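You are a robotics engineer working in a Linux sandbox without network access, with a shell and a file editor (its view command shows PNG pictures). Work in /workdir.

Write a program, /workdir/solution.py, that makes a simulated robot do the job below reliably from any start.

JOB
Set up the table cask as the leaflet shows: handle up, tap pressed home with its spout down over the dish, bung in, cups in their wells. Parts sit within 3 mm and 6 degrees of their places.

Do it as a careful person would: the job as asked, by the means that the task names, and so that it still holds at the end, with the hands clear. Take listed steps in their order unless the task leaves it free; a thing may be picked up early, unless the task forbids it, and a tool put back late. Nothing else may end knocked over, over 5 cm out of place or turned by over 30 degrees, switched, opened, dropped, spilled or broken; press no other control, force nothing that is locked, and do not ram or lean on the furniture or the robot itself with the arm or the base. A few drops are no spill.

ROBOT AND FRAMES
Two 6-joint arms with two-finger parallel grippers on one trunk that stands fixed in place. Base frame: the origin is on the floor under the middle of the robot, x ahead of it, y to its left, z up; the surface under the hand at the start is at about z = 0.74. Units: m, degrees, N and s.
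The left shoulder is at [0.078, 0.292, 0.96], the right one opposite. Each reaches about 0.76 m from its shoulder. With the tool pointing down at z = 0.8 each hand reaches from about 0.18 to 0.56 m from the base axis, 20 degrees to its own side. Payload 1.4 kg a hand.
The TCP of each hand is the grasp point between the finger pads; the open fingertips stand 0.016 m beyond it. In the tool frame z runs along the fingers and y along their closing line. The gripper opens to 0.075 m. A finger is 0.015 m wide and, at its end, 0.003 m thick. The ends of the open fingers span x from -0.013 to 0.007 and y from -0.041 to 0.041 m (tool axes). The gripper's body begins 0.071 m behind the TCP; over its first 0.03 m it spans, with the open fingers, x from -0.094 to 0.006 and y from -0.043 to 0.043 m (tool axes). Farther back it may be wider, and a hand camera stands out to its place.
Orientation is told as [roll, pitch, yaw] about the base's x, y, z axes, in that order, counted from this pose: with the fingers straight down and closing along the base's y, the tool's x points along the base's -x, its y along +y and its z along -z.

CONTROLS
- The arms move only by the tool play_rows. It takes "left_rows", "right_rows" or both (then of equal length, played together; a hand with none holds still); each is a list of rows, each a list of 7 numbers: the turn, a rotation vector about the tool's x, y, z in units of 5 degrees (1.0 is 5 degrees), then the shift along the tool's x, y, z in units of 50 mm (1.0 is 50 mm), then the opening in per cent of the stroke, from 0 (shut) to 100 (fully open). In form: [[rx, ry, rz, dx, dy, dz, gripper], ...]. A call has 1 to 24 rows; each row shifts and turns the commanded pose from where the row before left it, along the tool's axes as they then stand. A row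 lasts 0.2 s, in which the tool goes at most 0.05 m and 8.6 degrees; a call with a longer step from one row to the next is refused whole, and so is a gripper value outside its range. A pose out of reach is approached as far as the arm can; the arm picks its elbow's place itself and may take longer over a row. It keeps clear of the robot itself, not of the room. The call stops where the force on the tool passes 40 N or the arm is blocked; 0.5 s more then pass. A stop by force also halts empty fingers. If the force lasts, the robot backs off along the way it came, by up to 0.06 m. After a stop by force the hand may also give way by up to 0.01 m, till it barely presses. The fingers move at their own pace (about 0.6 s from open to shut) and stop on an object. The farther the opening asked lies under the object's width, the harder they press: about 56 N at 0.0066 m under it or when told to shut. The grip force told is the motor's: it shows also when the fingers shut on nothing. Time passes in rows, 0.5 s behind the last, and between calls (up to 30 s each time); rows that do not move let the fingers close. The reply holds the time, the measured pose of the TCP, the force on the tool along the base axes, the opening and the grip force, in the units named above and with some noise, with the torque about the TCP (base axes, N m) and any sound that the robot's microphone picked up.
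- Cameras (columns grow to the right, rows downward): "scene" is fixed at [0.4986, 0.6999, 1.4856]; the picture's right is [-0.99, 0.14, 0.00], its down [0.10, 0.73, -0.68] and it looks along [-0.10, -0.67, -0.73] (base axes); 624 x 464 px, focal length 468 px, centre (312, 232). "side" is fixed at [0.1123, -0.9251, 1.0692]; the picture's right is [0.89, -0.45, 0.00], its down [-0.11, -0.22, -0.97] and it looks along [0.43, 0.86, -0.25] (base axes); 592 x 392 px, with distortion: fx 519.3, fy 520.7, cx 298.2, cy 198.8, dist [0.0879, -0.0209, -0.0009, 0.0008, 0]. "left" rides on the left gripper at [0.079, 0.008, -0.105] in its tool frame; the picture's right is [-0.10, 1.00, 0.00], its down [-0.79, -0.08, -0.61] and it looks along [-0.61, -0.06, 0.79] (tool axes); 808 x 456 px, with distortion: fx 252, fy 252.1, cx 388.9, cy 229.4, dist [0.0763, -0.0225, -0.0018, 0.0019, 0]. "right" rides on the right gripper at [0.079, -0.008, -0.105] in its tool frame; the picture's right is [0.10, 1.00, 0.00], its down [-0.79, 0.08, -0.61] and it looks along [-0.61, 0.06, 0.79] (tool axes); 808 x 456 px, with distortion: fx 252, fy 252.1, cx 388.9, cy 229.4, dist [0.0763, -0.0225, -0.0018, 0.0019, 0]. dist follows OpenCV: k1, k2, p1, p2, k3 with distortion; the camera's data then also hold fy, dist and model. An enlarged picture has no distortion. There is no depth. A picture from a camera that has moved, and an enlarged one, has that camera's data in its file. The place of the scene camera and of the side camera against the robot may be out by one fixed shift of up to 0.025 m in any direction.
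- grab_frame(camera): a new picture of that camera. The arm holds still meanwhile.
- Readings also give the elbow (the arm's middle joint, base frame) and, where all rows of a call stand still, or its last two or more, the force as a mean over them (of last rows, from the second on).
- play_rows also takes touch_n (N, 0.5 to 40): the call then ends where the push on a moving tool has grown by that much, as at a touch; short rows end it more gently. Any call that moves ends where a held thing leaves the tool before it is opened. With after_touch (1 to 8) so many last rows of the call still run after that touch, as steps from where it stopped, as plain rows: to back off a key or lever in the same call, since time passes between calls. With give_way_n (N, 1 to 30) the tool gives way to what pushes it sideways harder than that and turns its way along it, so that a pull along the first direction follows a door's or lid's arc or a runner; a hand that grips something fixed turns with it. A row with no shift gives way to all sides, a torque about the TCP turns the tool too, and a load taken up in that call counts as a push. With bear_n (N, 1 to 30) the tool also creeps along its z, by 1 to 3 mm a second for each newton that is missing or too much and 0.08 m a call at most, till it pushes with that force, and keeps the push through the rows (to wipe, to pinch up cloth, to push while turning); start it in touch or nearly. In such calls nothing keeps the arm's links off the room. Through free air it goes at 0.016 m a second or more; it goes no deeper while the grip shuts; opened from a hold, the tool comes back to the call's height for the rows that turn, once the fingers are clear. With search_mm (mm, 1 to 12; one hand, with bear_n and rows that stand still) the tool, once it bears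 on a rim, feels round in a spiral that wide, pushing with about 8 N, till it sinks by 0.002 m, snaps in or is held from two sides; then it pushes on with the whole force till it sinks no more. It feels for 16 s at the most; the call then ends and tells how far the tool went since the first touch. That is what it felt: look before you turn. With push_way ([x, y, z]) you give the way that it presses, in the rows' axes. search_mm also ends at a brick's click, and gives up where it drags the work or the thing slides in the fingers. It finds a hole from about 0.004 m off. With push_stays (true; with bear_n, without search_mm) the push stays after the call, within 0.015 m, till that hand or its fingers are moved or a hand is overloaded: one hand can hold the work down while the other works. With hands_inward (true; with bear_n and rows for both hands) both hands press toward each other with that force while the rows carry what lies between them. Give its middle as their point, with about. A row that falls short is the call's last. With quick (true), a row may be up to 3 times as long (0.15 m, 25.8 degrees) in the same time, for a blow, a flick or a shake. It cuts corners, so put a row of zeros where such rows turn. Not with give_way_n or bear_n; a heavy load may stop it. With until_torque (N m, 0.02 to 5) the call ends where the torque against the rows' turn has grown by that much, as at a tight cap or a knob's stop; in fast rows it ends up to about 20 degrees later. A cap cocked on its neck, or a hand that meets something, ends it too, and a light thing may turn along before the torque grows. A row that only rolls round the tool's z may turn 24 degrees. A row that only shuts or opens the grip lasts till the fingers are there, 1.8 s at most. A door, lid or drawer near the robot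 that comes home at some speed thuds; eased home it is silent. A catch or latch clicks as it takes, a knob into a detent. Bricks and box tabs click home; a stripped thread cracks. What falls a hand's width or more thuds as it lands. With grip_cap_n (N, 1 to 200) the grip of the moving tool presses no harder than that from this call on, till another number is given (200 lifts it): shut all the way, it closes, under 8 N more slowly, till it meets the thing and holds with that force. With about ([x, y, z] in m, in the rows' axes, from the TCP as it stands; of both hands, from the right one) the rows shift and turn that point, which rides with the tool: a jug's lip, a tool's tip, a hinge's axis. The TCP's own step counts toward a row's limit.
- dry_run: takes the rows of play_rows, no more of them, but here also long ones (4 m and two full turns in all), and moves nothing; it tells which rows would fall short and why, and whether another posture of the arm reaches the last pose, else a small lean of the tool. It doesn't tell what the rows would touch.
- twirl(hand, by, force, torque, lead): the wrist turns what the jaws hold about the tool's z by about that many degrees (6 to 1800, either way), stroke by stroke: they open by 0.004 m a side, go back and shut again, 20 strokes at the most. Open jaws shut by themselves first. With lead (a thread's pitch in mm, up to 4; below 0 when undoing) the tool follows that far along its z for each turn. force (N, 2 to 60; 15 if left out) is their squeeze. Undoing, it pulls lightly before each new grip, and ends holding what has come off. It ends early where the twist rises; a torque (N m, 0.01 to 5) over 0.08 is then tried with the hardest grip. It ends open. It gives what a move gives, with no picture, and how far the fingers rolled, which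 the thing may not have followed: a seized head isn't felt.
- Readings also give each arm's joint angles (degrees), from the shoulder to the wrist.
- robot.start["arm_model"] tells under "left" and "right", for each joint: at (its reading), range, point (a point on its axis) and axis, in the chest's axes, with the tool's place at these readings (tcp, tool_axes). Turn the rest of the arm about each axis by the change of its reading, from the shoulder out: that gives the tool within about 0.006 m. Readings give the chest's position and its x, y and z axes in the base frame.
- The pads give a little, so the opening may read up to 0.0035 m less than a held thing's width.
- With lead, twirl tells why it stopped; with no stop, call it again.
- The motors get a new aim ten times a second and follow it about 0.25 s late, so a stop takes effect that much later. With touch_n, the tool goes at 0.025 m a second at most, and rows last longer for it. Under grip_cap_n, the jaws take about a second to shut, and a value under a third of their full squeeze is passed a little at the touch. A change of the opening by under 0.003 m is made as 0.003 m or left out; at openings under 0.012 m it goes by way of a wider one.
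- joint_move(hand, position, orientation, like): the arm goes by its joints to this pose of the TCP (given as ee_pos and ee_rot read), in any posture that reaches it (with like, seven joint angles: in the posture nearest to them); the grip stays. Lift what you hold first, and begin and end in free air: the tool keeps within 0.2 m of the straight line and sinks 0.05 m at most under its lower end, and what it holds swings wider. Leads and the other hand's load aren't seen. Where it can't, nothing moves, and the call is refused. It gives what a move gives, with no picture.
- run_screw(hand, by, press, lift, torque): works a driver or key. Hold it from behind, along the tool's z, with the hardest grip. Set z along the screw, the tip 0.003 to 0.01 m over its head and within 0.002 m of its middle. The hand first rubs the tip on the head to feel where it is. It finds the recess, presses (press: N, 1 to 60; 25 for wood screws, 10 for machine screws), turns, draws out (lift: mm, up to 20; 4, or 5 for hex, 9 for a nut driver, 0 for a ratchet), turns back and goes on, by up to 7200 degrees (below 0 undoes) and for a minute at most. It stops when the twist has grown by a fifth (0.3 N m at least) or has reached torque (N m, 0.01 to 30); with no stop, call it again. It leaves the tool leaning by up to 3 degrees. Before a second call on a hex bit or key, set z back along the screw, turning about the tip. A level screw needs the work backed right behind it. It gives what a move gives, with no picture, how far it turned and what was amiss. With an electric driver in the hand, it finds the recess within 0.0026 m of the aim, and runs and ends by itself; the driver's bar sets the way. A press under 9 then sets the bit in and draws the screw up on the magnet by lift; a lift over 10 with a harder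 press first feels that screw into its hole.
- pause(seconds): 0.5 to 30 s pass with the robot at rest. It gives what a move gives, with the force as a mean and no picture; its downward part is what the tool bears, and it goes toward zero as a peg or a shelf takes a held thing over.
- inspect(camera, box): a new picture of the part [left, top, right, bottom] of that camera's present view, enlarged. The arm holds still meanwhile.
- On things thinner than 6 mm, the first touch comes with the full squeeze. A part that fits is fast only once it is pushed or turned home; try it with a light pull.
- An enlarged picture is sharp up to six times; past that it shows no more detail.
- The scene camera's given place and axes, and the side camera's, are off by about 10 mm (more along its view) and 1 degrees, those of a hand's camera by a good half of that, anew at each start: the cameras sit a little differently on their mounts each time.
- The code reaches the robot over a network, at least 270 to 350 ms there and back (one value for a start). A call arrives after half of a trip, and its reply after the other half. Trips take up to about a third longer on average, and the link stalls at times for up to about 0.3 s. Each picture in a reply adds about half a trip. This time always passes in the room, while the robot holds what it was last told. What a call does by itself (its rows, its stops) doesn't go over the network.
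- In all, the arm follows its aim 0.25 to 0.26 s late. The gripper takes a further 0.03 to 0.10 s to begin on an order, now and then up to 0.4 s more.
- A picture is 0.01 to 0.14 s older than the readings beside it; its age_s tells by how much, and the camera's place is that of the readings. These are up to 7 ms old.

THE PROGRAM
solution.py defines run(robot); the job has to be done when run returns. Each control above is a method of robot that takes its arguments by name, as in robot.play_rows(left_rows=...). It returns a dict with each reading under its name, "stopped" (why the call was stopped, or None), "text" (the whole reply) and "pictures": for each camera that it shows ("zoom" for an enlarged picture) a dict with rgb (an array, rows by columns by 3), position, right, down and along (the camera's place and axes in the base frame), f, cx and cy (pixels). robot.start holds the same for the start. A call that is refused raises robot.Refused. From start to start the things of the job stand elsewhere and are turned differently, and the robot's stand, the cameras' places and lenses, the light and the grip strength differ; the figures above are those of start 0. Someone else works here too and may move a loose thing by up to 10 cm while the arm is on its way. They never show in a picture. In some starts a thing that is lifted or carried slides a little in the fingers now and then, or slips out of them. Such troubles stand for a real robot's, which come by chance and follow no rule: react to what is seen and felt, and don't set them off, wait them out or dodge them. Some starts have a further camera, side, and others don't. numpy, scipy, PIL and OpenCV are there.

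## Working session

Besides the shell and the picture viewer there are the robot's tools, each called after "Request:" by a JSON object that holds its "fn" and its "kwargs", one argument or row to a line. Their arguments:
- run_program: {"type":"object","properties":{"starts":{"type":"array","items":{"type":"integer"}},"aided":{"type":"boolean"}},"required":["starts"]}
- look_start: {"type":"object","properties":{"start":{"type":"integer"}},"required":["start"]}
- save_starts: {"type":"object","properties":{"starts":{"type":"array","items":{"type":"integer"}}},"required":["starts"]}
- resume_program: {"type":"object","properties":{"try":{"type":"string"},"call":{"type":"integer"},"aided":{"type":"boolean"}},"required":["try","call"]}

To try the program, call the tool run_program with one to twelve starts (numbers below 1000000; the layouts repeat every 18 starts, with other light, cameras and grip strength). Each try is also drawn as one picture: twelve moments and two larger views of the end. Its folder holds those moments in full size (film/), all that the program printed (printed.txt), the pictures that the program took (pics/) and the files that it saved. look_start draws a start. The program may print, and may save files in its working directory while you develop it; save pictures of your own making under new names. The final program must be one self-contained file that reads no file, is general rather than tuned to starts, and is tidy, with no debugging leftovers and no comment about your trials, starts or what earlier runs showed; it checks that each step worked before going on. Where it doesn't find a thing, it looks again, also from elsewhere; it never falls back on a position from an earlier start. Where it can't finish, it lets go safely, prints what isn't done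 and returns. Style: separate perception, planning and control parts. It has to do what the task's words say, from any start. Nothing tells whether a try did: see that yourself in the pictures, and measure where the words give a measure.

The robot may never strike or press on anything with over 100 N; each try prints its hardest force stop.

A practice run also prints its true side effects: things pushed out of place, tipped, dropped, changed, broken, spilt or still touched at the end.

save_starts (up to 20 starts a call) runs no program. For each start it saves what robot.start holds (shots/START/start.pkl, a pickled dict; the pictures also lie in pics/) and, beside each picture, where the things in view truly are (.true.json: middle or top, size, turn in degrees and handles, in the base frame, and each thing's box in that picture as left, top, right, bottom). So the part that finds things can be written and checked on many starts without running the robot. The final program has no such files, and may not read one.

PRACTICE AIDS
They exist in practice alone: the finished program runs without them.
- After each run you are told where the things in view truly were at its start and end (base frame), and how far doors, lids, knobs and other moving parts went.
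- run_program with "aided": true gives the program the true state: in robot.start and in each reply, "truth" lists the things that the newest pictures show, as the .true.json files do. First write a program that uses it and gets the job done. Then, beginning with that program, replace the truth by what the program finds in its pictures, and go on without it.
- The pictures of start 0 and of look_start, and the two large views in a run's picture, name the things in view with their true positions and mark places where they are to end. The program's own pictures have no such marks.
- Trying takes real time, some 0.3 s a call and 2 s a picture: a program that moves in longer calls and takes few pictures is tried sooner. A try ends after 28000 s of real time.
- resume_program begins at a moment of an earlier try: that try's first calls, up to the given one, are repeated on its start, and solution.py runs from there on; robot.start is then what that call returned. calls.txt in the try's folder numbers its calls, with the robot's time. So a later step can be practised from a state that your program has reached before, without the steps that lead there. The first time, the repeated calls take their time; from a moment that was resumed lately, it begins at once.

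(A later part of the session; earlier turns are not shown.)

View /tmp/m0.png

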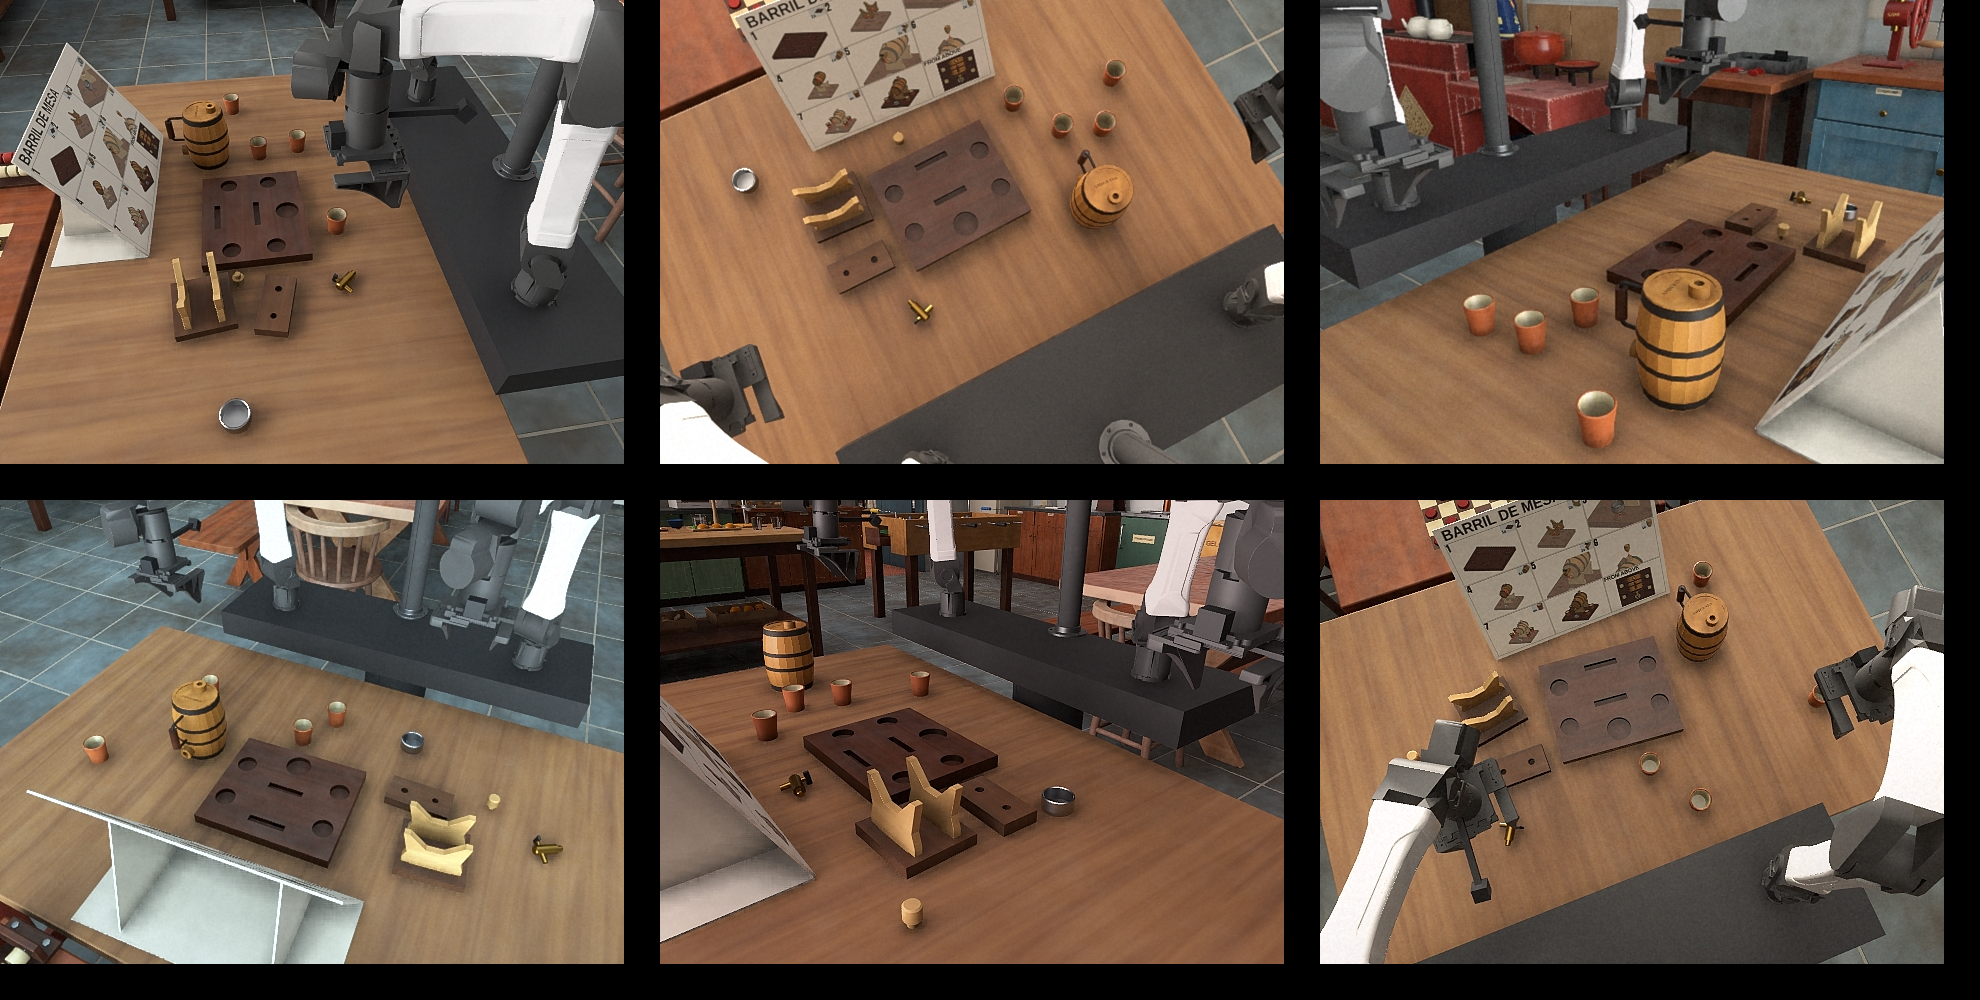

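View /tmp/m1.png

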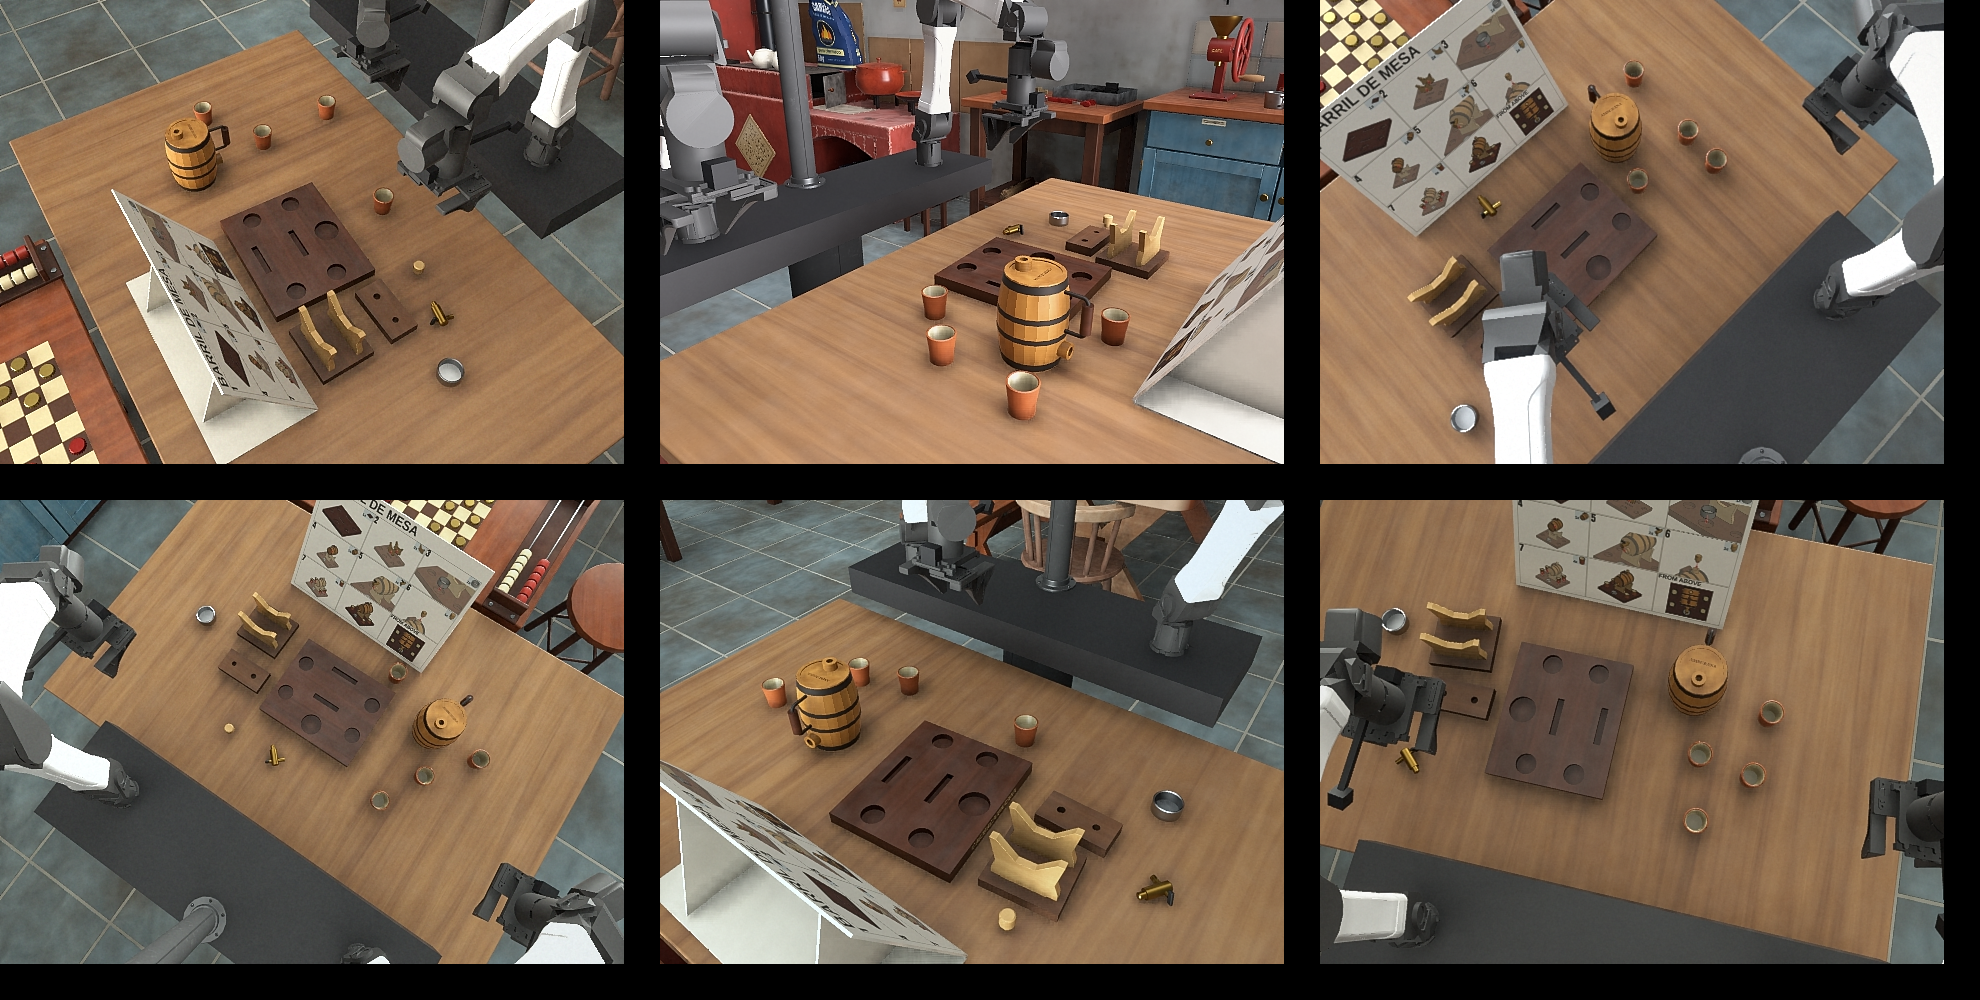

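View /tmp/m2.png

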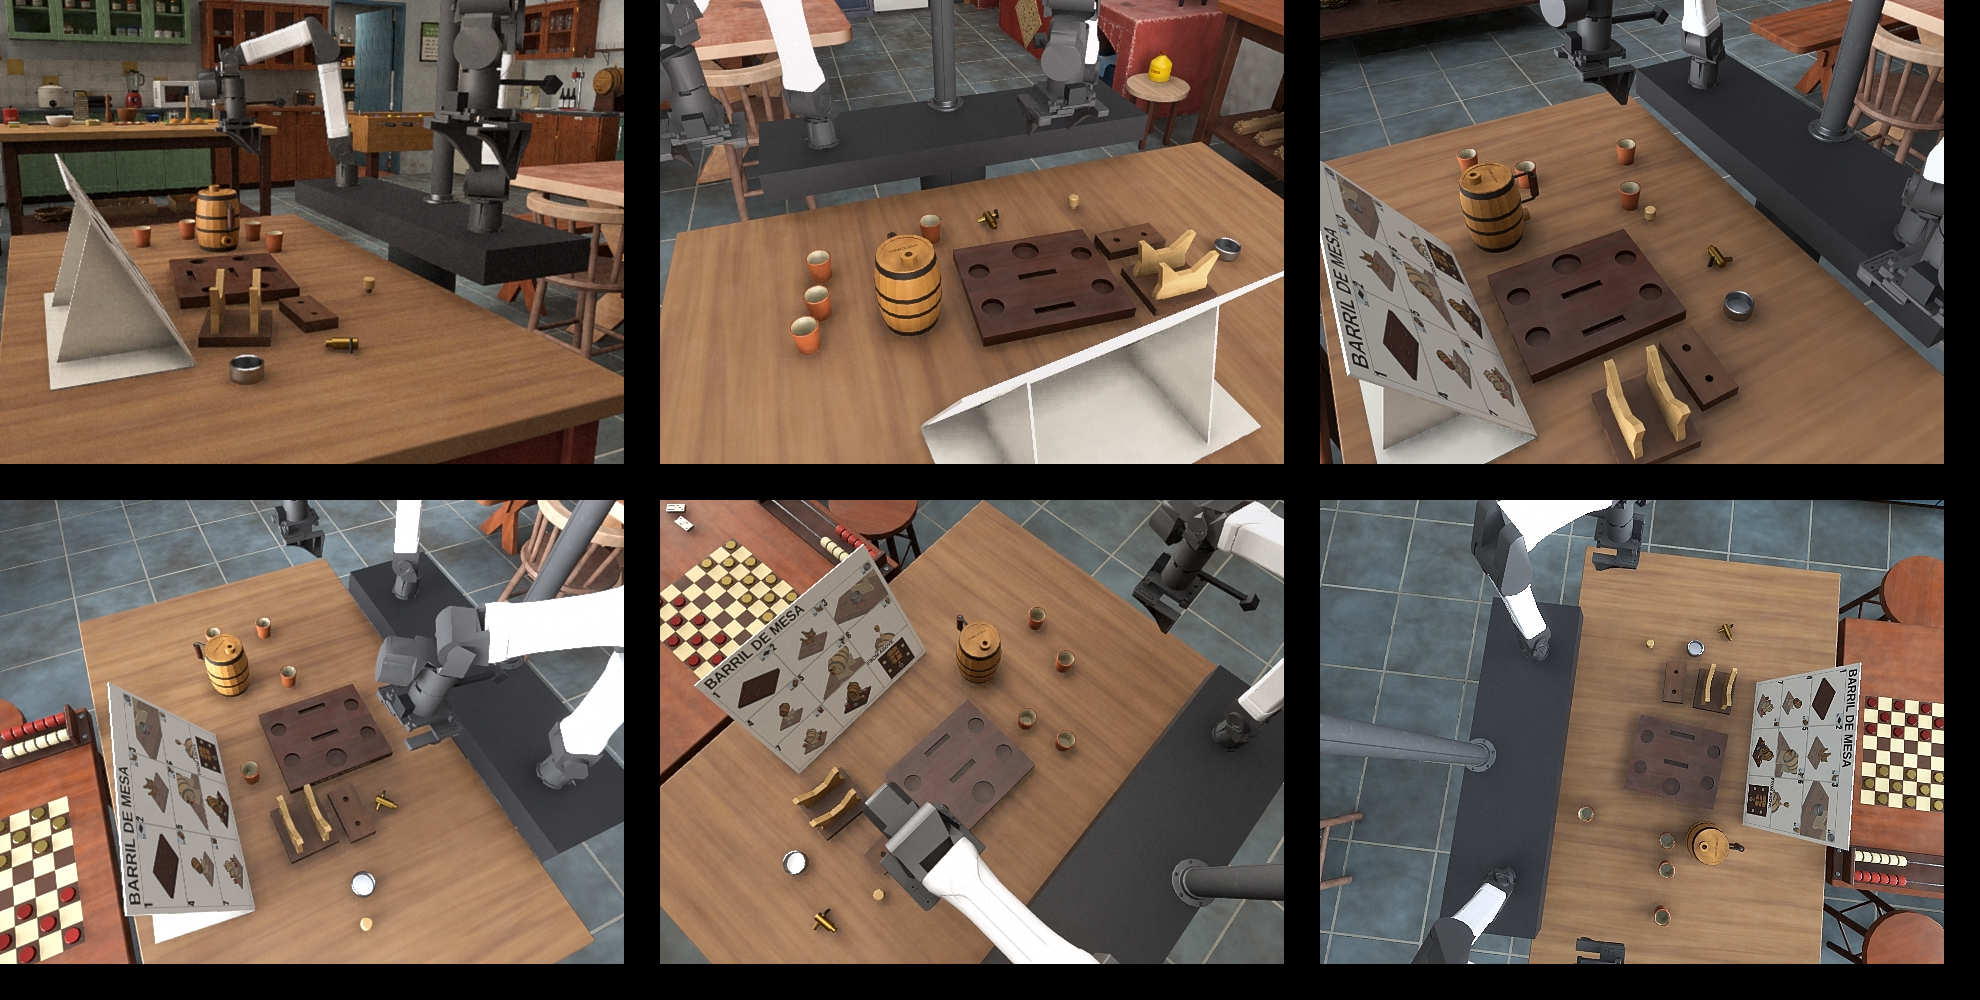

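```bash
cd /workdir && cat > solution.py <<'EOF'
import numpy as np, json
def run(robot):
    print(robot.start.get('truth'))
    r = robot.inspect(camera='scene', box=[120,0,360,170])
    print(r['text']); 
    for k,p in r['pictures'].items(): print(k,{a:(b.shape if a=='rgb' else b) for a,b in p.items()})
    for box in ([130,30,240,110],[200,10,310,90],[260,0,370,80],[140,70,250,160],[210,50,320,130],[270,30,380,115],[340,80,440,170],[210,130,390,270]):
        r = robot.inspect(camera='scene', box=box)
        for k,p in r['pictures'].items(): print(k,{a:(b.shape if a=='rgb' else b) for a,b in p.items()})
    r = robot.inspect(camera='right', box=[300,150,500,350])
    for k,p in r['pictures'].items(): print(k,{a:(b.shape if a=='rgb' else b) for a,b in p.items()})
    r = robot.inspect(camera='right', box=[0,0,808,456])
    for k,p in r['pictures'].items(): print(k,{a:(b.shape if a=='rgb' else b) for a,b in p.items()})
    r = robot.grab_frame(camera='right')
    print(r.keys(), r['text'])
    r = robot.play_rows(right_rows=[[0,0,0,0,0,-0.5,100]]*2)
    print(r.keys(), r['text'], r['pictures'].keys())
    r = robot.dry_run(right_rows=[[0,0,0,-10,0,0,100]])
    print(r.keys(), r['text'], r['pictures'].keys())
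    r = robot.pause(seconds=0.5)
    print(r.keys(), r['text'], r['pictures'].keys())
    print(dir(robot))
EOF
```

```text
(no output)
```

Request:
{"fn": "run_program", "kwargs": {
  "starts": [5],
  "aided": true
}}

```text
start 5: the program ran to its end; ended at 9 s after 15 calls; force stops 0; side effects: none; picture: runs/002_start5/film.png
truly, at the start (base frame, m): cask plinth middle [0.524, -0.149, 0.752], turned -95.0 degrees; cask saddle middle [0.559, 0.093, 0.789], turned -79.0 degrees; cask saddle middle [0.618, 0.104, 0.789], turned -79.0 degrees; table cask middle [0.599, -0.372, 0.816], turned -79.0 degrees; wooden bung middle [0.546, 0.274, 0.754], turned -76.0 degrees; drip dish middle [0.414, 0.23, 0.751], turned -144.0 degrees; tasting cup middle [0.253, -0.24, 0.763], turned 108.0 degrees; tasting cup middle [0.723, -0.444, 0.763], turned 83.0 degrees; tasting cup middle [0.356, -0.174, 0.763], turned -158.0 degrees; tasting cup middle [0.366, -0.564, 0.763], turned -83.0 degrees; brass tap middle [0.33, 0.136, 0.749], turned 64.0 degrees; tap block middle [0.45, 0.08, 0.75], turned -90.0 degrees; saddle rack middle [0.588, 0.098, 0.748], turned -79.0 degrees
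truly, at the end (base frame, m): cask plinth middle [0.524, -0.149, 0.752], turned -95.0 degrees; cask saddle middle [0.559, 0.093, 0.789], turned -79.0 degrees; cask saddle middle [0.618, 0.104, 0.789], turned -79.0 degrees; table cask middle [0.599, -0.372, 0.816], turned -79.0 degrees; wooden bung middle [0.546, 0.274, 0.754], turned -76.0 degrees; drip dish middle [0.414, 0.23, 0.751], turned -144.0 degrees; tasting cup middle [0.253, -0.24, 0.763], turned 108.0 degrees; tasting cup middle [0.723, -0.444, 0.763], turned 83.0 degrees; tasting cup middle [0.356, -0.174, 0.763], turned -158.0 degrees; tasting cup middle [0.366, -0.564, 0.763], turned -83.0 degrees; brass tap middle [0.33, 0.136, 0.749], turned 64.0 degrees; tap block middle [0.45, 0.08, 0.75], turned -90.0 degrees; saddle rack middle [0.588, 0.098, 0.748], turned -79.0 degrees
t_force: [-2.5, 2.6, -2.4]
right_wrist_torque: [-0.02, -0.06, 0.01]
right_grip_width: 0.0751
right_gripper_force: 0.3
right_joint angles: [-36.5, 5.5, 0.0, 87.0, 86.5, 90.7, -35.8]
right_elbow: [0.0971, -0.3271, 1.2232]
right hand out of reach, approached as far as the arm can: row 1 (row 1: joint 4 at its end (1 is at the shoulder); short by 0.009 m and 0.0 degrees)
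right joints allow a turn about the tool's z of: [160.0, -80.0]
chest position: [0.0, -0.0001, 0.9601]
chest axes: [[1.0, 0.0, 0.0], [0.0, 1.0, 0.0], [0.0, 0.0, 1.0]] dict_keys([])
dict_keys(['stopped', 'text', 'right hand would fall short', 'truth', 'pictures']) right hand would fall short: row 1 (row 1: joint 4 at its end (1 is at the shoulder); short by 0.48 m and 0.0 degrees; no clear posture reaches the last pose from here) dict_keys([])
dict_keys(['stopped', 'text', 't', 'left_ee_pos', 'left_ee_rot', 'left_contact_force', 'left_mean force', 'left_wrist_torque', 'left_grip_width', 'left_gripper_force', 'left_joint angles', 'left_elbow', 'right_ee_pos', 'right_ee_rot', 'right_contact_force', 'right_mean force', 'right_wrist_torque', 'right_grip_width', 'right_gripper_force', 'right_joint angles', 'right_elbow', 'chest position', 'chest axes', 'truth', 'pictures']) t: 8.8
left_ee_pos: [0.3066, 0.129, 0.9618]
left_ee_rot: [-0.9, 0.1, -0.4]
left_contact_force: [-0.1, -1.2, -1.2]
left_mean force: [0.14, 0.26, 0.15]
left_wrist_torque: [0.0, 0.02, 0.01]
left_grip_width: 0.0751
left_gripper_force: 0.0
left_joint angles: [30.1, 14.0, 0.0, 93.0, 72.7, 89.2, 29.8]
left_elbow: [0.1321, 0.258, 1.2159]
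right_ee_pos: [0.2511, -0.4759, 1.0321]
right_ee_rot: [-0.7, 0.2, -0.7]
right_contact_force: [-3.4, 2.4, -4.3]
right_mean force: [-3.23, 2.5, -3.12]
right_wrist_torque: [-0.02, -0.05, -0.02]
right_grip_width: 0.0751
right_gripper_force: 0.1
right_joint angles: [-36.5, 5.5, 0.0, 86.9, 87.3, 90.7, -35.8]
right_elbow: [0.0971, -0.3271, 1.2232]
chest position: [0.0, -0.0001, 0.9601]
chest axes: [[1.0, 0.0, 0.0], [0.0, 1.0, 0.0], [0.0, 0.0, 1.0]] dict_keys([])
['Refused', '__class__', '__delattr__', '__dict__', '__dir__', '__doc__', '__eq__', '__firstlineno__', '__format__', '__ge__', '__getattr__', '__getattribute__', '__getstate__', '__gt__', '__hash__', '__init__', '__init_subclass__', '__le__', '__lt__', '__module__', '__ne__', '__new__', '__reduce__', '__reduce_ex__', '__repr__', '__setattr__', '__sizeof__', '__static_attributes__', '__str__', '__subclasshook__', '__weakref__', '_answer', '_n', 'start']
```

```bash
cd /workdir && ls runs/002_start5 runs/002_start5/pics && cut -c1-700 runs/002_start5/printed.txt | head -90; cat runs/002_start5/calls.txt
```

```text
runs/002_start5:
calls.txt
film
film.png
pics
printed.txt
solution.py

runs/002_start5/pics:
000_left.json
000_left.png
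000_right.json
000_right.png
000_scene.json
000_scene.png
000_side.json
000_side.png
001_zoom.json
001_zoom.png
002_zoom.json
002_zoom.png
003_zoom.json
003_zoom.png
004_zoom.json
004_zoom.png
005_zoom.json
005_zoom.png
006_zoom.json
006_zoom.png
007_zoom.json
007_zoom.png
008_zoom.json
008_zoom.png
009_zoom.json
009_zoom.png
010_zoom.json
010_zoom.png
011_zoom.json
011_zoom.png
013_right.json
013_right.png
[{'name': 'cask plinth', 'centre': [0.524, -0.149, 0.752], 'size': [0.26, 0.22, 0.024], 'yaw': -95.0, 'tilt': 0, 'foot_top_z': [0.74, 0.764]}, {'name': 'cask saddle', 'centre': [0.559, 0.093, 0.789], 'size': [0.108, 0.012, 0.084], 'yaw': -79.0, 'tilt': 0, 'foot_top_z': [0.747, 0.831]}, {'name': 'cask saddle', 'centre': [0.618, 0.104, 0.789], 'size': [0.108, 0.012, 0.084], 'yaw': -79.0, 'tilt': 0, 'foot_top_z': [0.747, 0.831]}, {'name': 'table cask', 'centre': [0.599, -0.372, 0.816], 'size': [0.104, 0.142, 0.152], 'yaw': -79.0, 'tilt': 0, 'foot_top_z': [0.74, 0.892]}, {'name': 'wooden bung', 'centre': [0.546, 0.274, 0.754], 'size': [0.022, 0.022, 0.029], 'yaw': -76.0, 'tilt': 0, 'foot_top_z':
2.60 times; it has an f, cx and cy of its own
zoom {'position': array([ 0.1775, -0.0595,  1.8095]), 'right': array([-0.377 , -0.9262,  0.    ]), 'down': array([-0.8972,  0.3652, -0.2484]), 'along': array([ 0.2301, -0.0937, -0.9687]), 'f': 1352.3, 'cx': 499.2, 'cy': 603.2, 'age_s': 0.098, 'rgb': (464, 624, 3)}
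zoom {'position': array([ 0.1775, -0.0595,  1.8095]), 'right': array([-0.377 , -0.9262,  0.    ]), 'down': array([-0.8972,  0.3652, -0.2484]), 'along': array([ 0.2301, -0.0937, -0.9687]), 'f': 2950.5, 'cx': 1032.4, 'cy': 1151.0, 'age_s': 0.073, 'rgb': (464, 624, 3)}
zoom {'position': array([ 0.1775, -0.0595,  1.8095]), 'right': array([-0.377 , -0.9262,  0.    ]), 'down': array([-0.8972,  0.3652, -0.2484]), 'along': array([ 0.2301, -0.0937, -0.9687]), 'f': 2950.5, 'cx': 635.3, 'cy': 1264.4, 'age_s': 0.061, 'rgb': (464, 624, 3)}
zoom {'position': array([ 0.1775, -0.0595,  1.8095]), 'right': array([-0.377 , -0.9262,  0.    ]), 'down': array([-0.8972,  0.3652, -0.2484]), 'along': array([ 0.2301, -0.0937, -0.9687]), 'f': 2950.5, 'cx': 295.0, 'cy': 1316.1, 'age_s': 0.083, 'rgb': (464, 624, 3)}
zoom {'position': array([ 0.1775, -0.0595,  1.8095]), 'right': array([-0.377 , -0.9262,  0.    ]), 'down': array([-0.8972,  0.3652, -0.2484]), 'along': array([ 0.2301, -0.0937, -0.9687]), 'f': 2681.5, 'cx': 915.2, 'cy': 835.2, 'age_s': 0.095, 'rgb': (464, 624, 3)}
zoom {'position': array([ 0.1775, -0.0595,  1.8095]), 'right': array([-0.377 , -0.9262,  0.    ]), 'down': array([-0.8972,  0.3652, -0.2484]), 'along': array([ 0.2301, -0.0937, -0.9687]), 'f': 2950.5, 'cx': 578.6, 'cy': 1037.5, 'age_s': 0.08, 'rgb': (464, 624, 3)}
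zoom {'position': array([ 0.1775, -0.0595,  1.8095]), 'right': array([-0.377 , -0.9262,  0.    ]), 'down': array([-0.8972,  0.3652, -0.2484]), 'along': array([ 0.2301, -0.0937, -0.9687]), 'f': 2839.3, 'cx': 241.0, 'cy': 1102.7, 'age_s': 0.055, 'rgb': (464, 624, 3)}
zoom {'position': array([ 0.1775, -0.0595,  1.8095]), 'right': array([-0.377 , -0.9262,  0.    ]), 'down': array([-0.8972,  0.3652, -0.2484]), 'along': array([ 0.2301, -0.0937, -0.9687]), 'f': 2681.5, 'cx': -90.1, 'cy': 783.6, 'age_s': 0.05, 'rgb': (464, 624, 3)}
zoom {'position': array([ 0.1775, -0.0595,  1.8095]), 'right': array([-0.377 , -0.9262,  0.    ]), 'down': array([-0.8972,  0.3652, -0.2484]), 'along': array([ 0.2301, -0.0937, -0.9687]), 'f': 1723.8, 'cx': 351.8, 'cy': 338.1, 'age_s': 0.065, 'rgb': (464, 624, 3)}
zoom {'position': array([ 0.1738, -0.4832,  1.1213]), 'right': array([-0.0869,  0.9962, -0.0087]), 'down': array([0.7918, 0.0743, 0.6063]), 'along': array([ 0.6047,  0.0458, -0.7951]), 'f': 580.8, 'cx': 379.6, 'cy': 181.1, 'age_s': 0.04, 'rgb': (455, 808, 3)}
zoom {'position': array([ 0.1738, -0.4832,  1.1213]), 'right': array([-0.0869,  0.9962, -0.0087]), 'down': array([0.7918, 0.0743, 0.6063]), 'along': array([ 0.6047,  0.0458, -0.7951]), 'f': 246.4, 'cx': 382.9, 'cy': 224.7, 'age_s': 0.015, 'rgb': (455, 808, 3)}
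dict_keys(['stopped', 'text', 'taken', 'truth', 'pictures']) taken
dict_keys(['stopped', 'text', 't', 'left_ee_pos', 'left_ee_rot', 'left_contact_force', 'left_wrist_torque', 'left_grip_width', 'left_gripper_force', 'left_joint angles', 'left_elbow', 'right_ee_pos', 'right_ee_rot', 'right_contact_force', 'right_wrist_torque', 'right_grip_width', 'right_gripper_force', 'right_joint angles', 'right_elbow', 'right hand out of reach, approached as far as the arm can', "right joints allow a turn about the tool's z of", 'chest position', 'chest axes', 'truth', 'pictures']) t: 7.1
left_ee_pos: [0.3066, 0.1291, 0.9618]
left_ee_rot: [-0.9, 0.1, -0.4]
left_contact_force: [0.4, 0.4, -0.6]
left_wrist_torque: [-0.02, 0.01, -0.03]
left_grip_width: 0.0751
left_gripper_force: 0.1
left_joint angles: [30.1, 14.0, 0.0, 93.0, 72.7, 89.2, 29.8]
left_elbow: [0.1321, 0.258, 1.2159]
right_ee_pos: [0.2532, -0.4777, 1.0313]
right_ee_rot: [-1.1, -0.3, -0.7]
right_contact_force: [-2.5, 2.6, -2.4]
right_wrist_torque: [-0.02, -0.06, 0.01]
right_grip_width: 0.0751
right_gripper_force: 0.3
right_joint angles: [-36.5, 5.5, 0.0, 87.0, 86.5, 90.7, -35.8]
right_elbow: [0.0971, -0.3271, 1.2232]
right hand out of reach, approached as far as the arm can: row 1 (row 1: joint 4 at its end (1 is at the shoulder); short by 0.009 m and 0.0 degrees)
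right joints allow a turn about the tool's z of: [160.0, -80.0]
chest position: [0.0, -0.0001, 0.9601]
chest axes: [[1.0, 0.0, 0.0], [0.0, 1.0, 0.0], [0.0, 0.0, 1.0]] dict_keys([])
dict_keys(['stopped', 'text', 'right hand would fall short', 'truth', 'pictures']) right hand would fall short: row 1 (row 1: joint 4 at its end (1 is at the shoulder); short by 0.48 m and 0.0 degrees; no clear posture reaches the last pose from here) dict_keys([])
dict_keys(['stopped', 'text', 't', 'left_ee_pos', 'left_ee_rot', 'left_contact_force', 'left_mean force', 'left_wrist_torque', 'left_grip_width', 'left_gripper_force', 'left_joint angles', 'left_elbow', 'right_ee_pos', 'right_ee_rot', 'right_contact_force', 'right_mean force', 'right_wrist_torque', 'right_grip_width', 'right_gripper_force', 'right_joint angles', 'right_elbow', 'chest position', 'chest axes', 'truth', 'pictures']) t: 8.8
left_ee_pos: [0.3066, 0.129, 0.9618]
left_ee_rot: [-0.9, 0.1, -0.4]
left_contact_force: [-0.1, -1.2, -1.2]
left_mean force: [0.14, 0.26, 0.15]
left_wrist_torque: [0.0, 0.02, 0.01]
left_grip_width: 0.0751
left_gripper_force: 0.0
left_joint angles: [30.1, 14.0, 0.0, 93.0, 72.7, 89.2, 29.8]
left_elbow: [0.1321, 0.258, 1.2159]
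right_ee_pos: [0.2511, -0.4759, 1.0321]
right_ee_rot: [-0.7, 0.2, -0.7]
right_contact_force: [-3.4, 2.4, -4.3]
right_mean force: [-3.23, 2.5, -3.12]
right_wrist_torque: [-0.02, -0.05, -0.02]
right_grip_width: 0.0751
right_gripper_force: 0.1
right_joint angles: [-36.5, 5.5, 0.0, 86.9, 87.3, 90.7, -35.8]
right_elbow: [0.0971, -0.3271, 1.2232]
chest position: [0.0, -0.0001, 0.9601]
chest axes: [[1.0, 0.0, 0.0], [0.0, 1.0, 0.0], [0.0, 0.0, 1.0]] dict_keys([])
['Refused', '__class__', '__delattr__', '__dict__', '__dir__', '__doc__', '__eq__', '__firstlineno__', '__format__', '__ge__', '__getattr__', '__getattribute__', '__getstate__', '__gt__', '__hash__', '__init__', '__init_subclass__', '__le__', '__lt__', '__module__', '__ne__', '__new__', '__reduce__', '__reduce_ex__', '__repr__', '__setattr__', '__sizeof__', '__static_attributes__', '__str__', '__subclasshook__', '__weakref__', '_answer', '_n', 'start']
1 0.3 s inspect
2 0.8 s inspect
3 1.4 s inspect
4 1.9 s inspect
5 2.3 s inspect
6 2.9 s inspect
7 3.4 s inspect
8 3.9 s inspect
9 4.4 s inspect
10 4.9 s inspect
11 5.5 s inspect
12 5.9 s grab_frame
13 7.1 s play_rows
14 7.5 s dry_run
15 8.8 s pause
```

```bash
cd /workdir && cat > /workdir/mont.py <<'EOF'
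import sys
from PIL import Image, ImageDraw
def montage(files, out, cols=3, scale=1.0):
    ims=[Image.open(f).convert('RGB') for f in files]
    ims=[im.resize((int(im.width*scale),int(im.height*scale)),Image.LANCZOS) if scale!=1 else im for im in ims]
    w=max(i.width for i in ims); h=max(i.height for i in ims)
    W=Image.new('RGB',(cols*w,((len(ims)+cols-1)//cols)*h))
    for i,im in enumerate(ims):
        W.paste(im,((i%cols)*w,(i//cols)*h))
        ImageDraw.Draw(W).text(((i%cols)*w+3,(i//cols)*h+3),files[i].split('/')[-1],fill=(255,255,0))
    W.save(out)
if __name__=='__main__':
    montage(sys.argv[4:],sys.argv[1],int(sys.argv[2]),float(sys.argv[3]))
EOF
python3 mont.py /tmp/a.png 3 1 runs/002_start5/pics/00[1-9]_zoom.png
```

```text
(no output)
```

View /tmp/a.png

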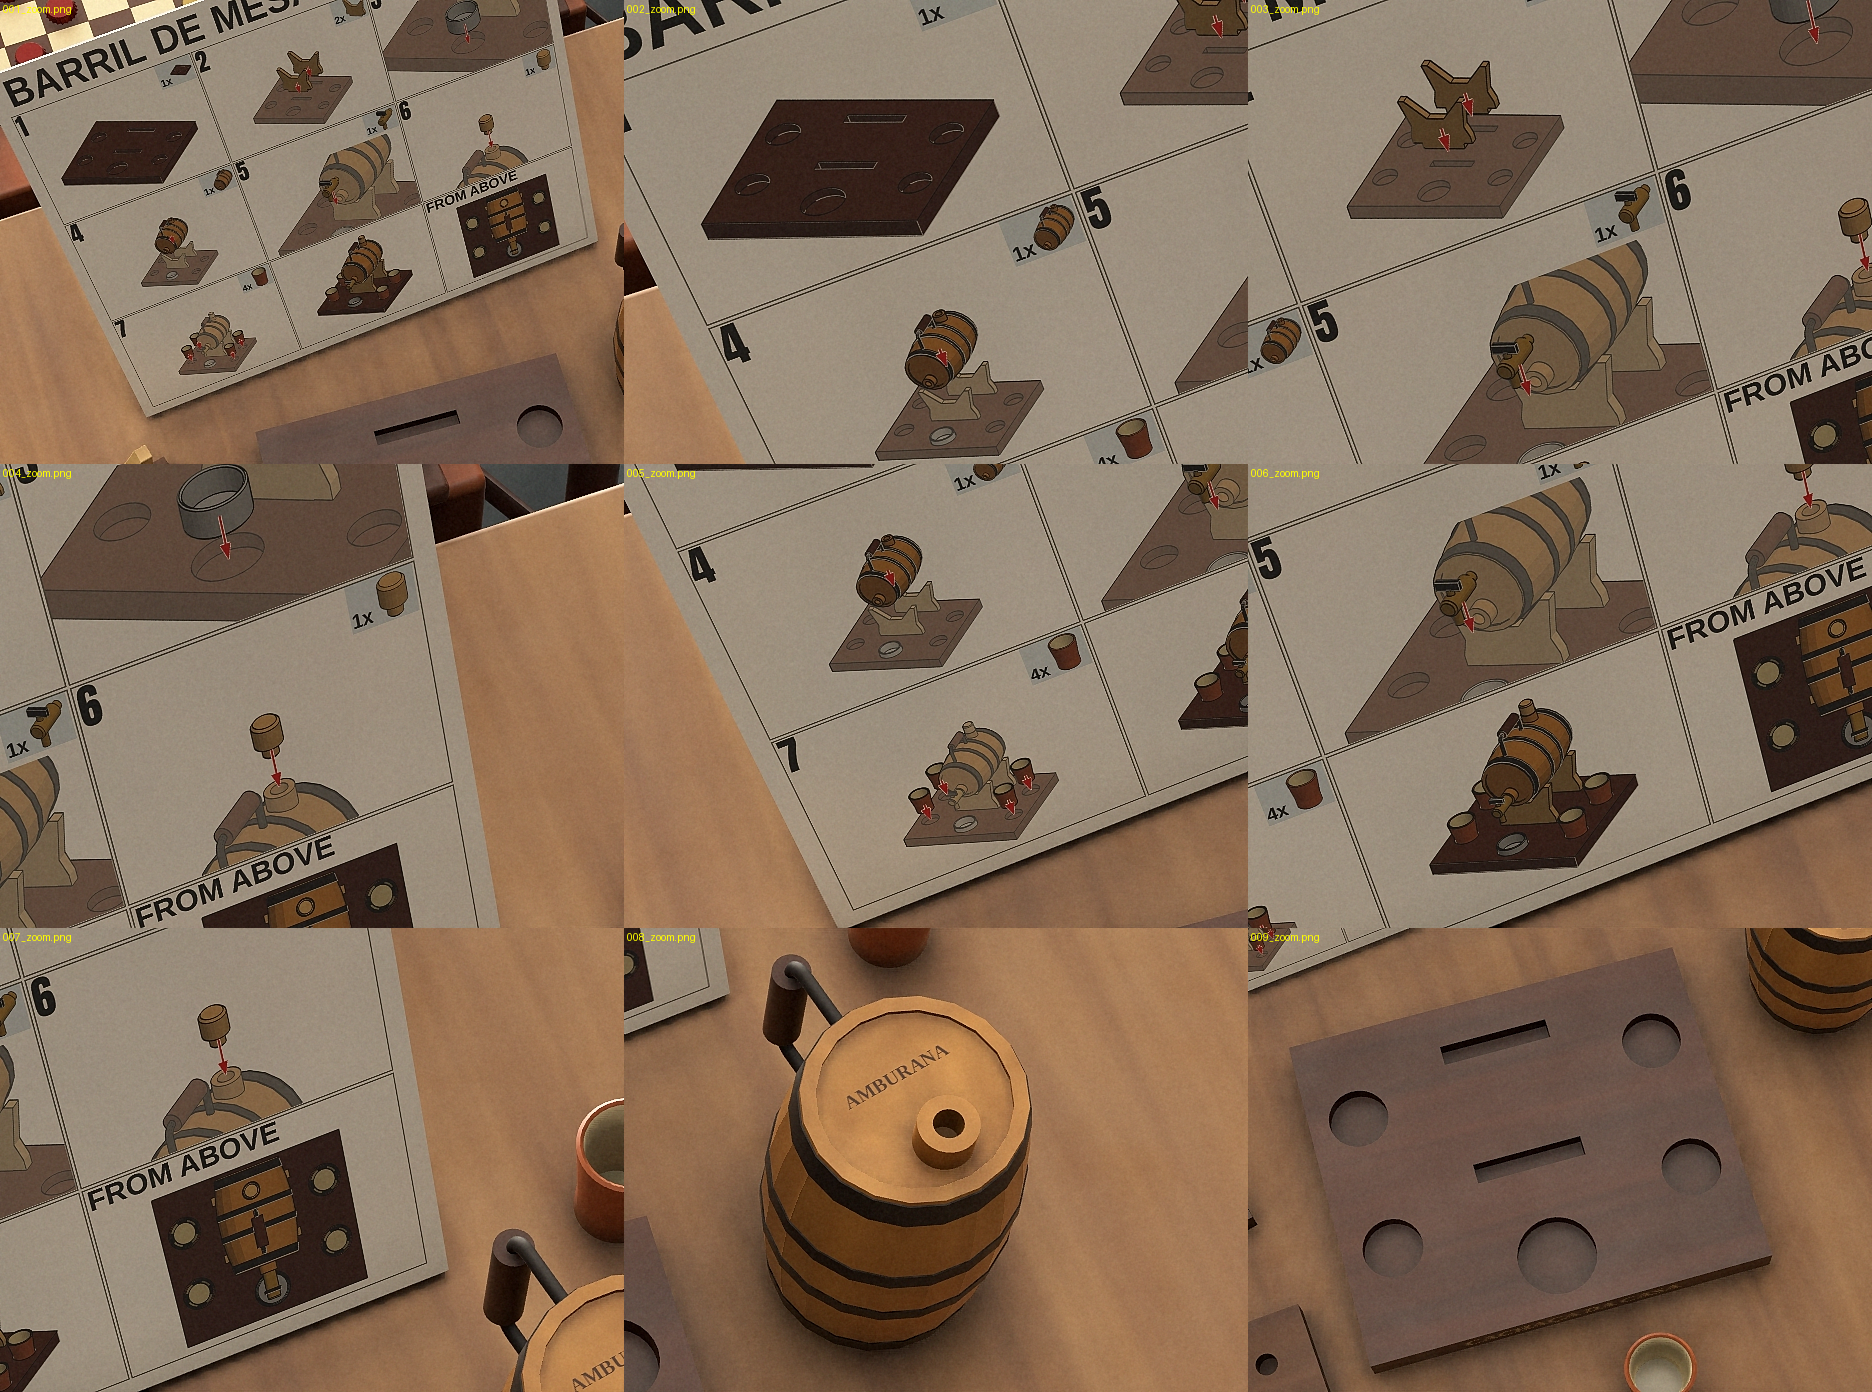

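```bash
mkdir -p /workdir/dev && cd /workdir
python3 - <<'EOF'
import pickle, numpy as np
from scipy.spatial.transform import Rotation as Ro
for s in (0,3,7):
  d=pickle.load(open(f'/workdir/shots/{s}/start.pkl','rb'))
  for h,sg in (('left',-1),('right',1)):
    m=d['arm_model'][h]; q=np.radians(m['at']); P=np.array(m['point']); A=np.array(m['axis'])
    Rz=Ro.from_euler('z',sg*q[0]).as_matrix()
    Ry=lambda a:Ro.from_euler('y',a).as_matrix()
    R1=Rz; R2=Rz@Ry(q[1]); R3=Rz@Ry(q[1]+q[3]); R4=Rz@Ry(q[1]+q[3]+q[4]); R5=R4@Ro.from_euler('x',sg*(q[5]-np.pi/2)).as_matrix(); R6=R5@Ro.from_euler('z',sg*q[6]).as_matrix()
    print(h,(R1.T@(P[1]-P[0])).round(4),(R2.T@(P[3]-P[1])).round(4),(R3.T@(P[4]-P[3])).round(4),(R4.T@(P[5]-P[4])).round(4),(R5.T@(P[6]-P[5])).round(4),(R6.T@(m['tcp']-P[6])).round(4), np.abs(R6-np.array(m['tool_axes']).T).max().round(4))
    p=d['pictures'][h]; 
    print('   cam',(R6.T@(p['position']-np.array(d[h+'_ee_pos']))).round(4),(R6.T@p['right']).round(4),(R6.T@p['down']).round(4),(R6.T@p['along']).round(4), d[h+'_ee_rot'], Ro.from_matrix(R6@np.diag([-1,1,-1])).as_euler('xyz',degrees=True).round(2))
EOF
```

```text
left [ 0.02   -0.0001  0.0409] [-0.     0.     0.264] [-0.06  -0.     0.245] [-0.0395  0.0001  0.0739] [ 0.0395 -0.0001  0.0354] [ 0.044 -0.     0.131] 0.0001
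   cam [ 0.0795  0.0075 -0.1051] [-0.0967  0.9953  0.0015] [-0.7866 -0.0755 -0.6128] [-0.6099 -0.0605  0.7902] [-0.7, 0.0, -0.1] [-0.72 -0.04 -0.07]
right [0.02   0.     0.0409] [ 0.    -0.     0.264] [-0.06    0.      0.2449] [-0.0395 -0.0001  0.074 ] [0.0394 0.0001 0.0353] [0.044  0.     0.1309] 0.0001
   cam [ 0.0787 -0.0077 -0.1044] [0.0983 0.9951 0.0015] [-0.7866  0.0787 -0.6124] [-0.6096  0.0591  0.7905] [-0.3, 0.8, -0.7] [-0.34  0.78 -0.67]
left [0.02   0.     0.0409] [-0.    -0.     0.264] [-0.0599  0.      0.245 ] [-0.0394 -0.      0.074 ] [0.0394 0.     0.0353] [ 0.0441 -0.      0.1309] 0.0001
   cam [ 0.0786  0.008  -0.1049] [-9.670e-02  9.954e-01 -8.000e-04] [-0.7856 -0.0769 -0.614 ] [-0.6111 -0.0588  0.7894] [-0.7, 0.0, -0.2] [-0.72  0.01 -0.23]
right [0.02   0.     0.0409] [-0.     0.     0.264] [-6.01e-02 -1.00e-04  2.45e-01] [-0.0395 -0.      0.074 ] [ 0.0395 -0.      0.0353] [0.044 0.    0.131] 0.0002
   cam [ 0.0796 -0.0075 -0.1044] [ 9.810e-02  9.952e-01 -1.000e-04] [-0.7854  0.0773 -0.6142] [-0.6113  0.0604  0.7891] [-0.3, 0.8, -0.5] [-0.32  0.8  -0.52]
left [ 0.02   -0.      0.0409] [-1.00e-04  0.00e+00  2.64e-01] [-0.06   0.     0.245] [-0.0396 -0.      0.0741] [0.0395 0.     0.0352] [0.044 0.    0.131] 0.0001
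   cam [ 0.0786  0.0082 -0.1053] [-0.0975  0.9953  0.0012] [-0.7866 -0.0762 -0.6127] [-0.6097 -0.0606  0.7903] [0.3, -0.3, -0.3] [ 0.26 -0.29 -0.26]
right [ 0.02   -0.      0.0409] [-0.00e+00  1.00e-04  2.64e-01] [-0.06  -0.     0.245] [-0.0394 -0.      0.0739] [0.0394 0.     0.0354] [0.0441 0.     0.131 ] 0.0001
   cam [ 0.0797 -0.0076 -0.1042] [0.098  0.9953 0.0017] [-0.7864  0.0784 -0.6128] [-0.61    0.0587  0.7903] [-0.3, 1.0, -0.7] [-0.33  1.01 -0.66]
```

```bash
cd /workdir && cat > dev/kin0.py <<'EOF'
import numpy as np, cv2
from scipy.spatial.transform import Rotation as Ro
D = np.pi/180
DOWN = np.diag([-1.,1,-1])
def rot(v): return Ro.from_rotvec(v).as_matrix()
def rotvec(R): return Ro.from_matrix(R).as_rotvec()
def Rx(a): return rot([a,0,0])
def Ry(a): return rot([0,a,0])
def Rz(a): return rot([0,0,a])
def pose(R=np.eye(3), p=(0,0,0)):
    T=np.eye(4); T[:3,:3]=R; T[:3,3]=p; return T
inv=np.linalg.inv
def unit(v): v=np.asarray(v,float); return v/np.linalg.norm(v)
BASE={'left':np.array([0.06,0.3,0.96]),'right':np.array([0.06,-0.3,0.96])}
SG={'left':-1,'right':1}
def canon(h,a):
    s=SG[h]; return np.array([s*a[0],a[1],a[3],a[4],s*(a[5]-90),s*a[6]])*D
def fk(h,q):
    R1=Rz(q[0]); p=BASE[h]+R1@[0.02,0,0]
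    R=R1@Ry(q[1]); p=p+R@[0,0,0.264]
    R=R@Ry(q[2]); p=p+R@[-0.06,0,0.245]
    R=R@Ry(q[3]); p=p+R@[0,0,0.074]
    R=R@Rx(q[4])@Rz(q[5]); p=p+R@[0.044,0,0.1663]
    return pose(R,p)
L2=0.264; L3=np.hypot(0.06,0.245); A3=np.arctan2(0.06,0.245)
def ik(h,T):
    R=T[:3,:3]; W=T[:3,3]-R@[0.044,0,0.1663]-BASE[h]
    az=np.arctan2(W[1],W[0]); M=Rz(-az)@R
    t=M[:,2]; wy=-np.arcsin(t[1]); p=np.arctan2(t[0],t[2])%(2*np.pi)
    roll=np.arctan2(M[1,0],M[1,1])
    r=np.hypot(W[0],W[1])-0.02-0.074*np.sin(p); z=W[2]-0.074*np.cos(p)
    c=(r*r+z*z-L2*L2-L3*L3)/(2*L2*L3)
    if abs(c)>1: return None
    e=np.arccos(c); sh=np.arctan2(r,z)-np.arctan2(L3*np.sin(e),L2+L3*np.cos(e))
    el=e+A3
    q=np.array([az,sh,el,p-sh-el,wy,roll])
    if abs(q[3])>87*D or abs(wy)>87*D or abs(roll)>117*D or el>174*D or sh>117*D or sh<-87*D: return None
    return q
def read_pose(r,h):
    return pose(Ro.from_euler('xyz',r[h+'_ee_rot'],degrees=True).as_matrix()@DOWN, r[h+'_ee_pos'])
def tool_R(az,tilt,roll=0,side=0):
    return Rz(az)@Ry(np.pi-tilt)@Rx(side)@Rz(roll)
class Hand:
    def __init__(s,robot,h):
        s.robot=robot; s.h=h; s.r=robot.start; s.cmd=read_pose(s.r,h); s.grip=100
    @property
    def T(s): return read_pose(s.r,s.h)
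    @property
    def q(s): return canon(s.h,s.r[s.h+'_joint angles'])
    def rows(s,poses):
        out=[]; T=s.cmd
        for P in poses:
            d=inv(T)@P; out.append([*map(float,rotvec(d[:3,:3])/D/5),*map(float,d[:3,3]/0.05),s.grip]); T=P
        return out
    def play(s,poses,**kw):
        for i in range(0,len(poses),24):
            s.r=s.robot.play_rows(**{s.h+'_rows':s.rows(poses[i:i+24])},**kw); s.cmd=poses[i:i+24][-1]
            if s.r['stopped']: print('STOP',s.r['stopped']); s.cmd=s.T; break
        return s.r
    def line(s,T,step=0.03,ang=7,**kw):
        d=inv(s.cmd)@T; w=rotvec(d[:3,:3])
        n=max(1,int(np.ceil(max(np.linalg.norm(d[:3,3])/step,np.linalg.norm(w)/D/ang))))
        return s.play([s.cmd@pose(rot(w*k/n),d[:3,3]*k/n) for k in range(1,n+1)],**kw)
    def joint(s,T):
        q0=ik(s.h,s.cmd); q1=ik(s.h,T) if T.shape==(4,4) else T
        if q0 is None: q0=s.q
        n=1
        while True:
            P=[s.cmd]+[fk(s.h,q0+(q1-q0)*k/n) for k in range(1,n+1)]
            ds=[inv(a)@b for a,b in zip(P,P[1:])]
            if max(np.linalg.norm(d[:3,3]) for d in ds)<0.04 and max(np.linalg.norm(rotvec(d[:3,:3])) for d in ds)<8*D: break
            n+=1
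        return s.play(P[1:])
    def err(s):
        return (s.T[:3,3]-s.cmd[:3,3])*1000, rotvec(s.T[:3,:3]@s.cmd[:3,:3].T)/D
np.set_printoptions(precision=3,suppress=True,linewidth=160)
EOF
cat > dev/e1.py <<'EOF'
def run(robot):
    L=Hand(robot,'left')
    def rep(tag):
        qc=ik('left',L.cmd)
        print(tag,'t',L.r['t'],'err',*L.err(),'dq',(L.q-qc)/D,'F',L.r['left_contact_force'],'fkerr',(fk('left',L.q)[:3,3]-L.T[:3,3])*1000, [k for k in L.r if 'reach' in k])
    for i in range(3): L.line(L.cmd); rep('zero')
    T=pose(tool_R(0,20*D),[0.45,0.35,0.95])
    L.joint(T); rep('go')
    for i in range(3): L.line(L.cmd); rep('zero')
    for ax in range(3):
        for sgn in (1,-1):
            for i in range(8):
                v=np.zeros(3); v[ax]=sgn*0.001
                L.line(pose(p=v)@L.cmd); rep('step %d %d'%(ax,sgn))
    for p,tilt in (([0.6,0.35,0.95],40),([0.3,0.4,0.9],0),([0.45,0.5,0.85],0),([0.45,0.3,0.95],60)):
        L.joint(pose(tool_R(0,tilt*D),p)); rep('go')
        L.r=robot.pause(seconds=1); rep('pause')
        L.r=robot.pause(seconds=3); rep('pause')
    print(L.r['text'])
EOF
cat dev/kin0.py dev/e1.py > solution.py
```

```text
(no output)
```

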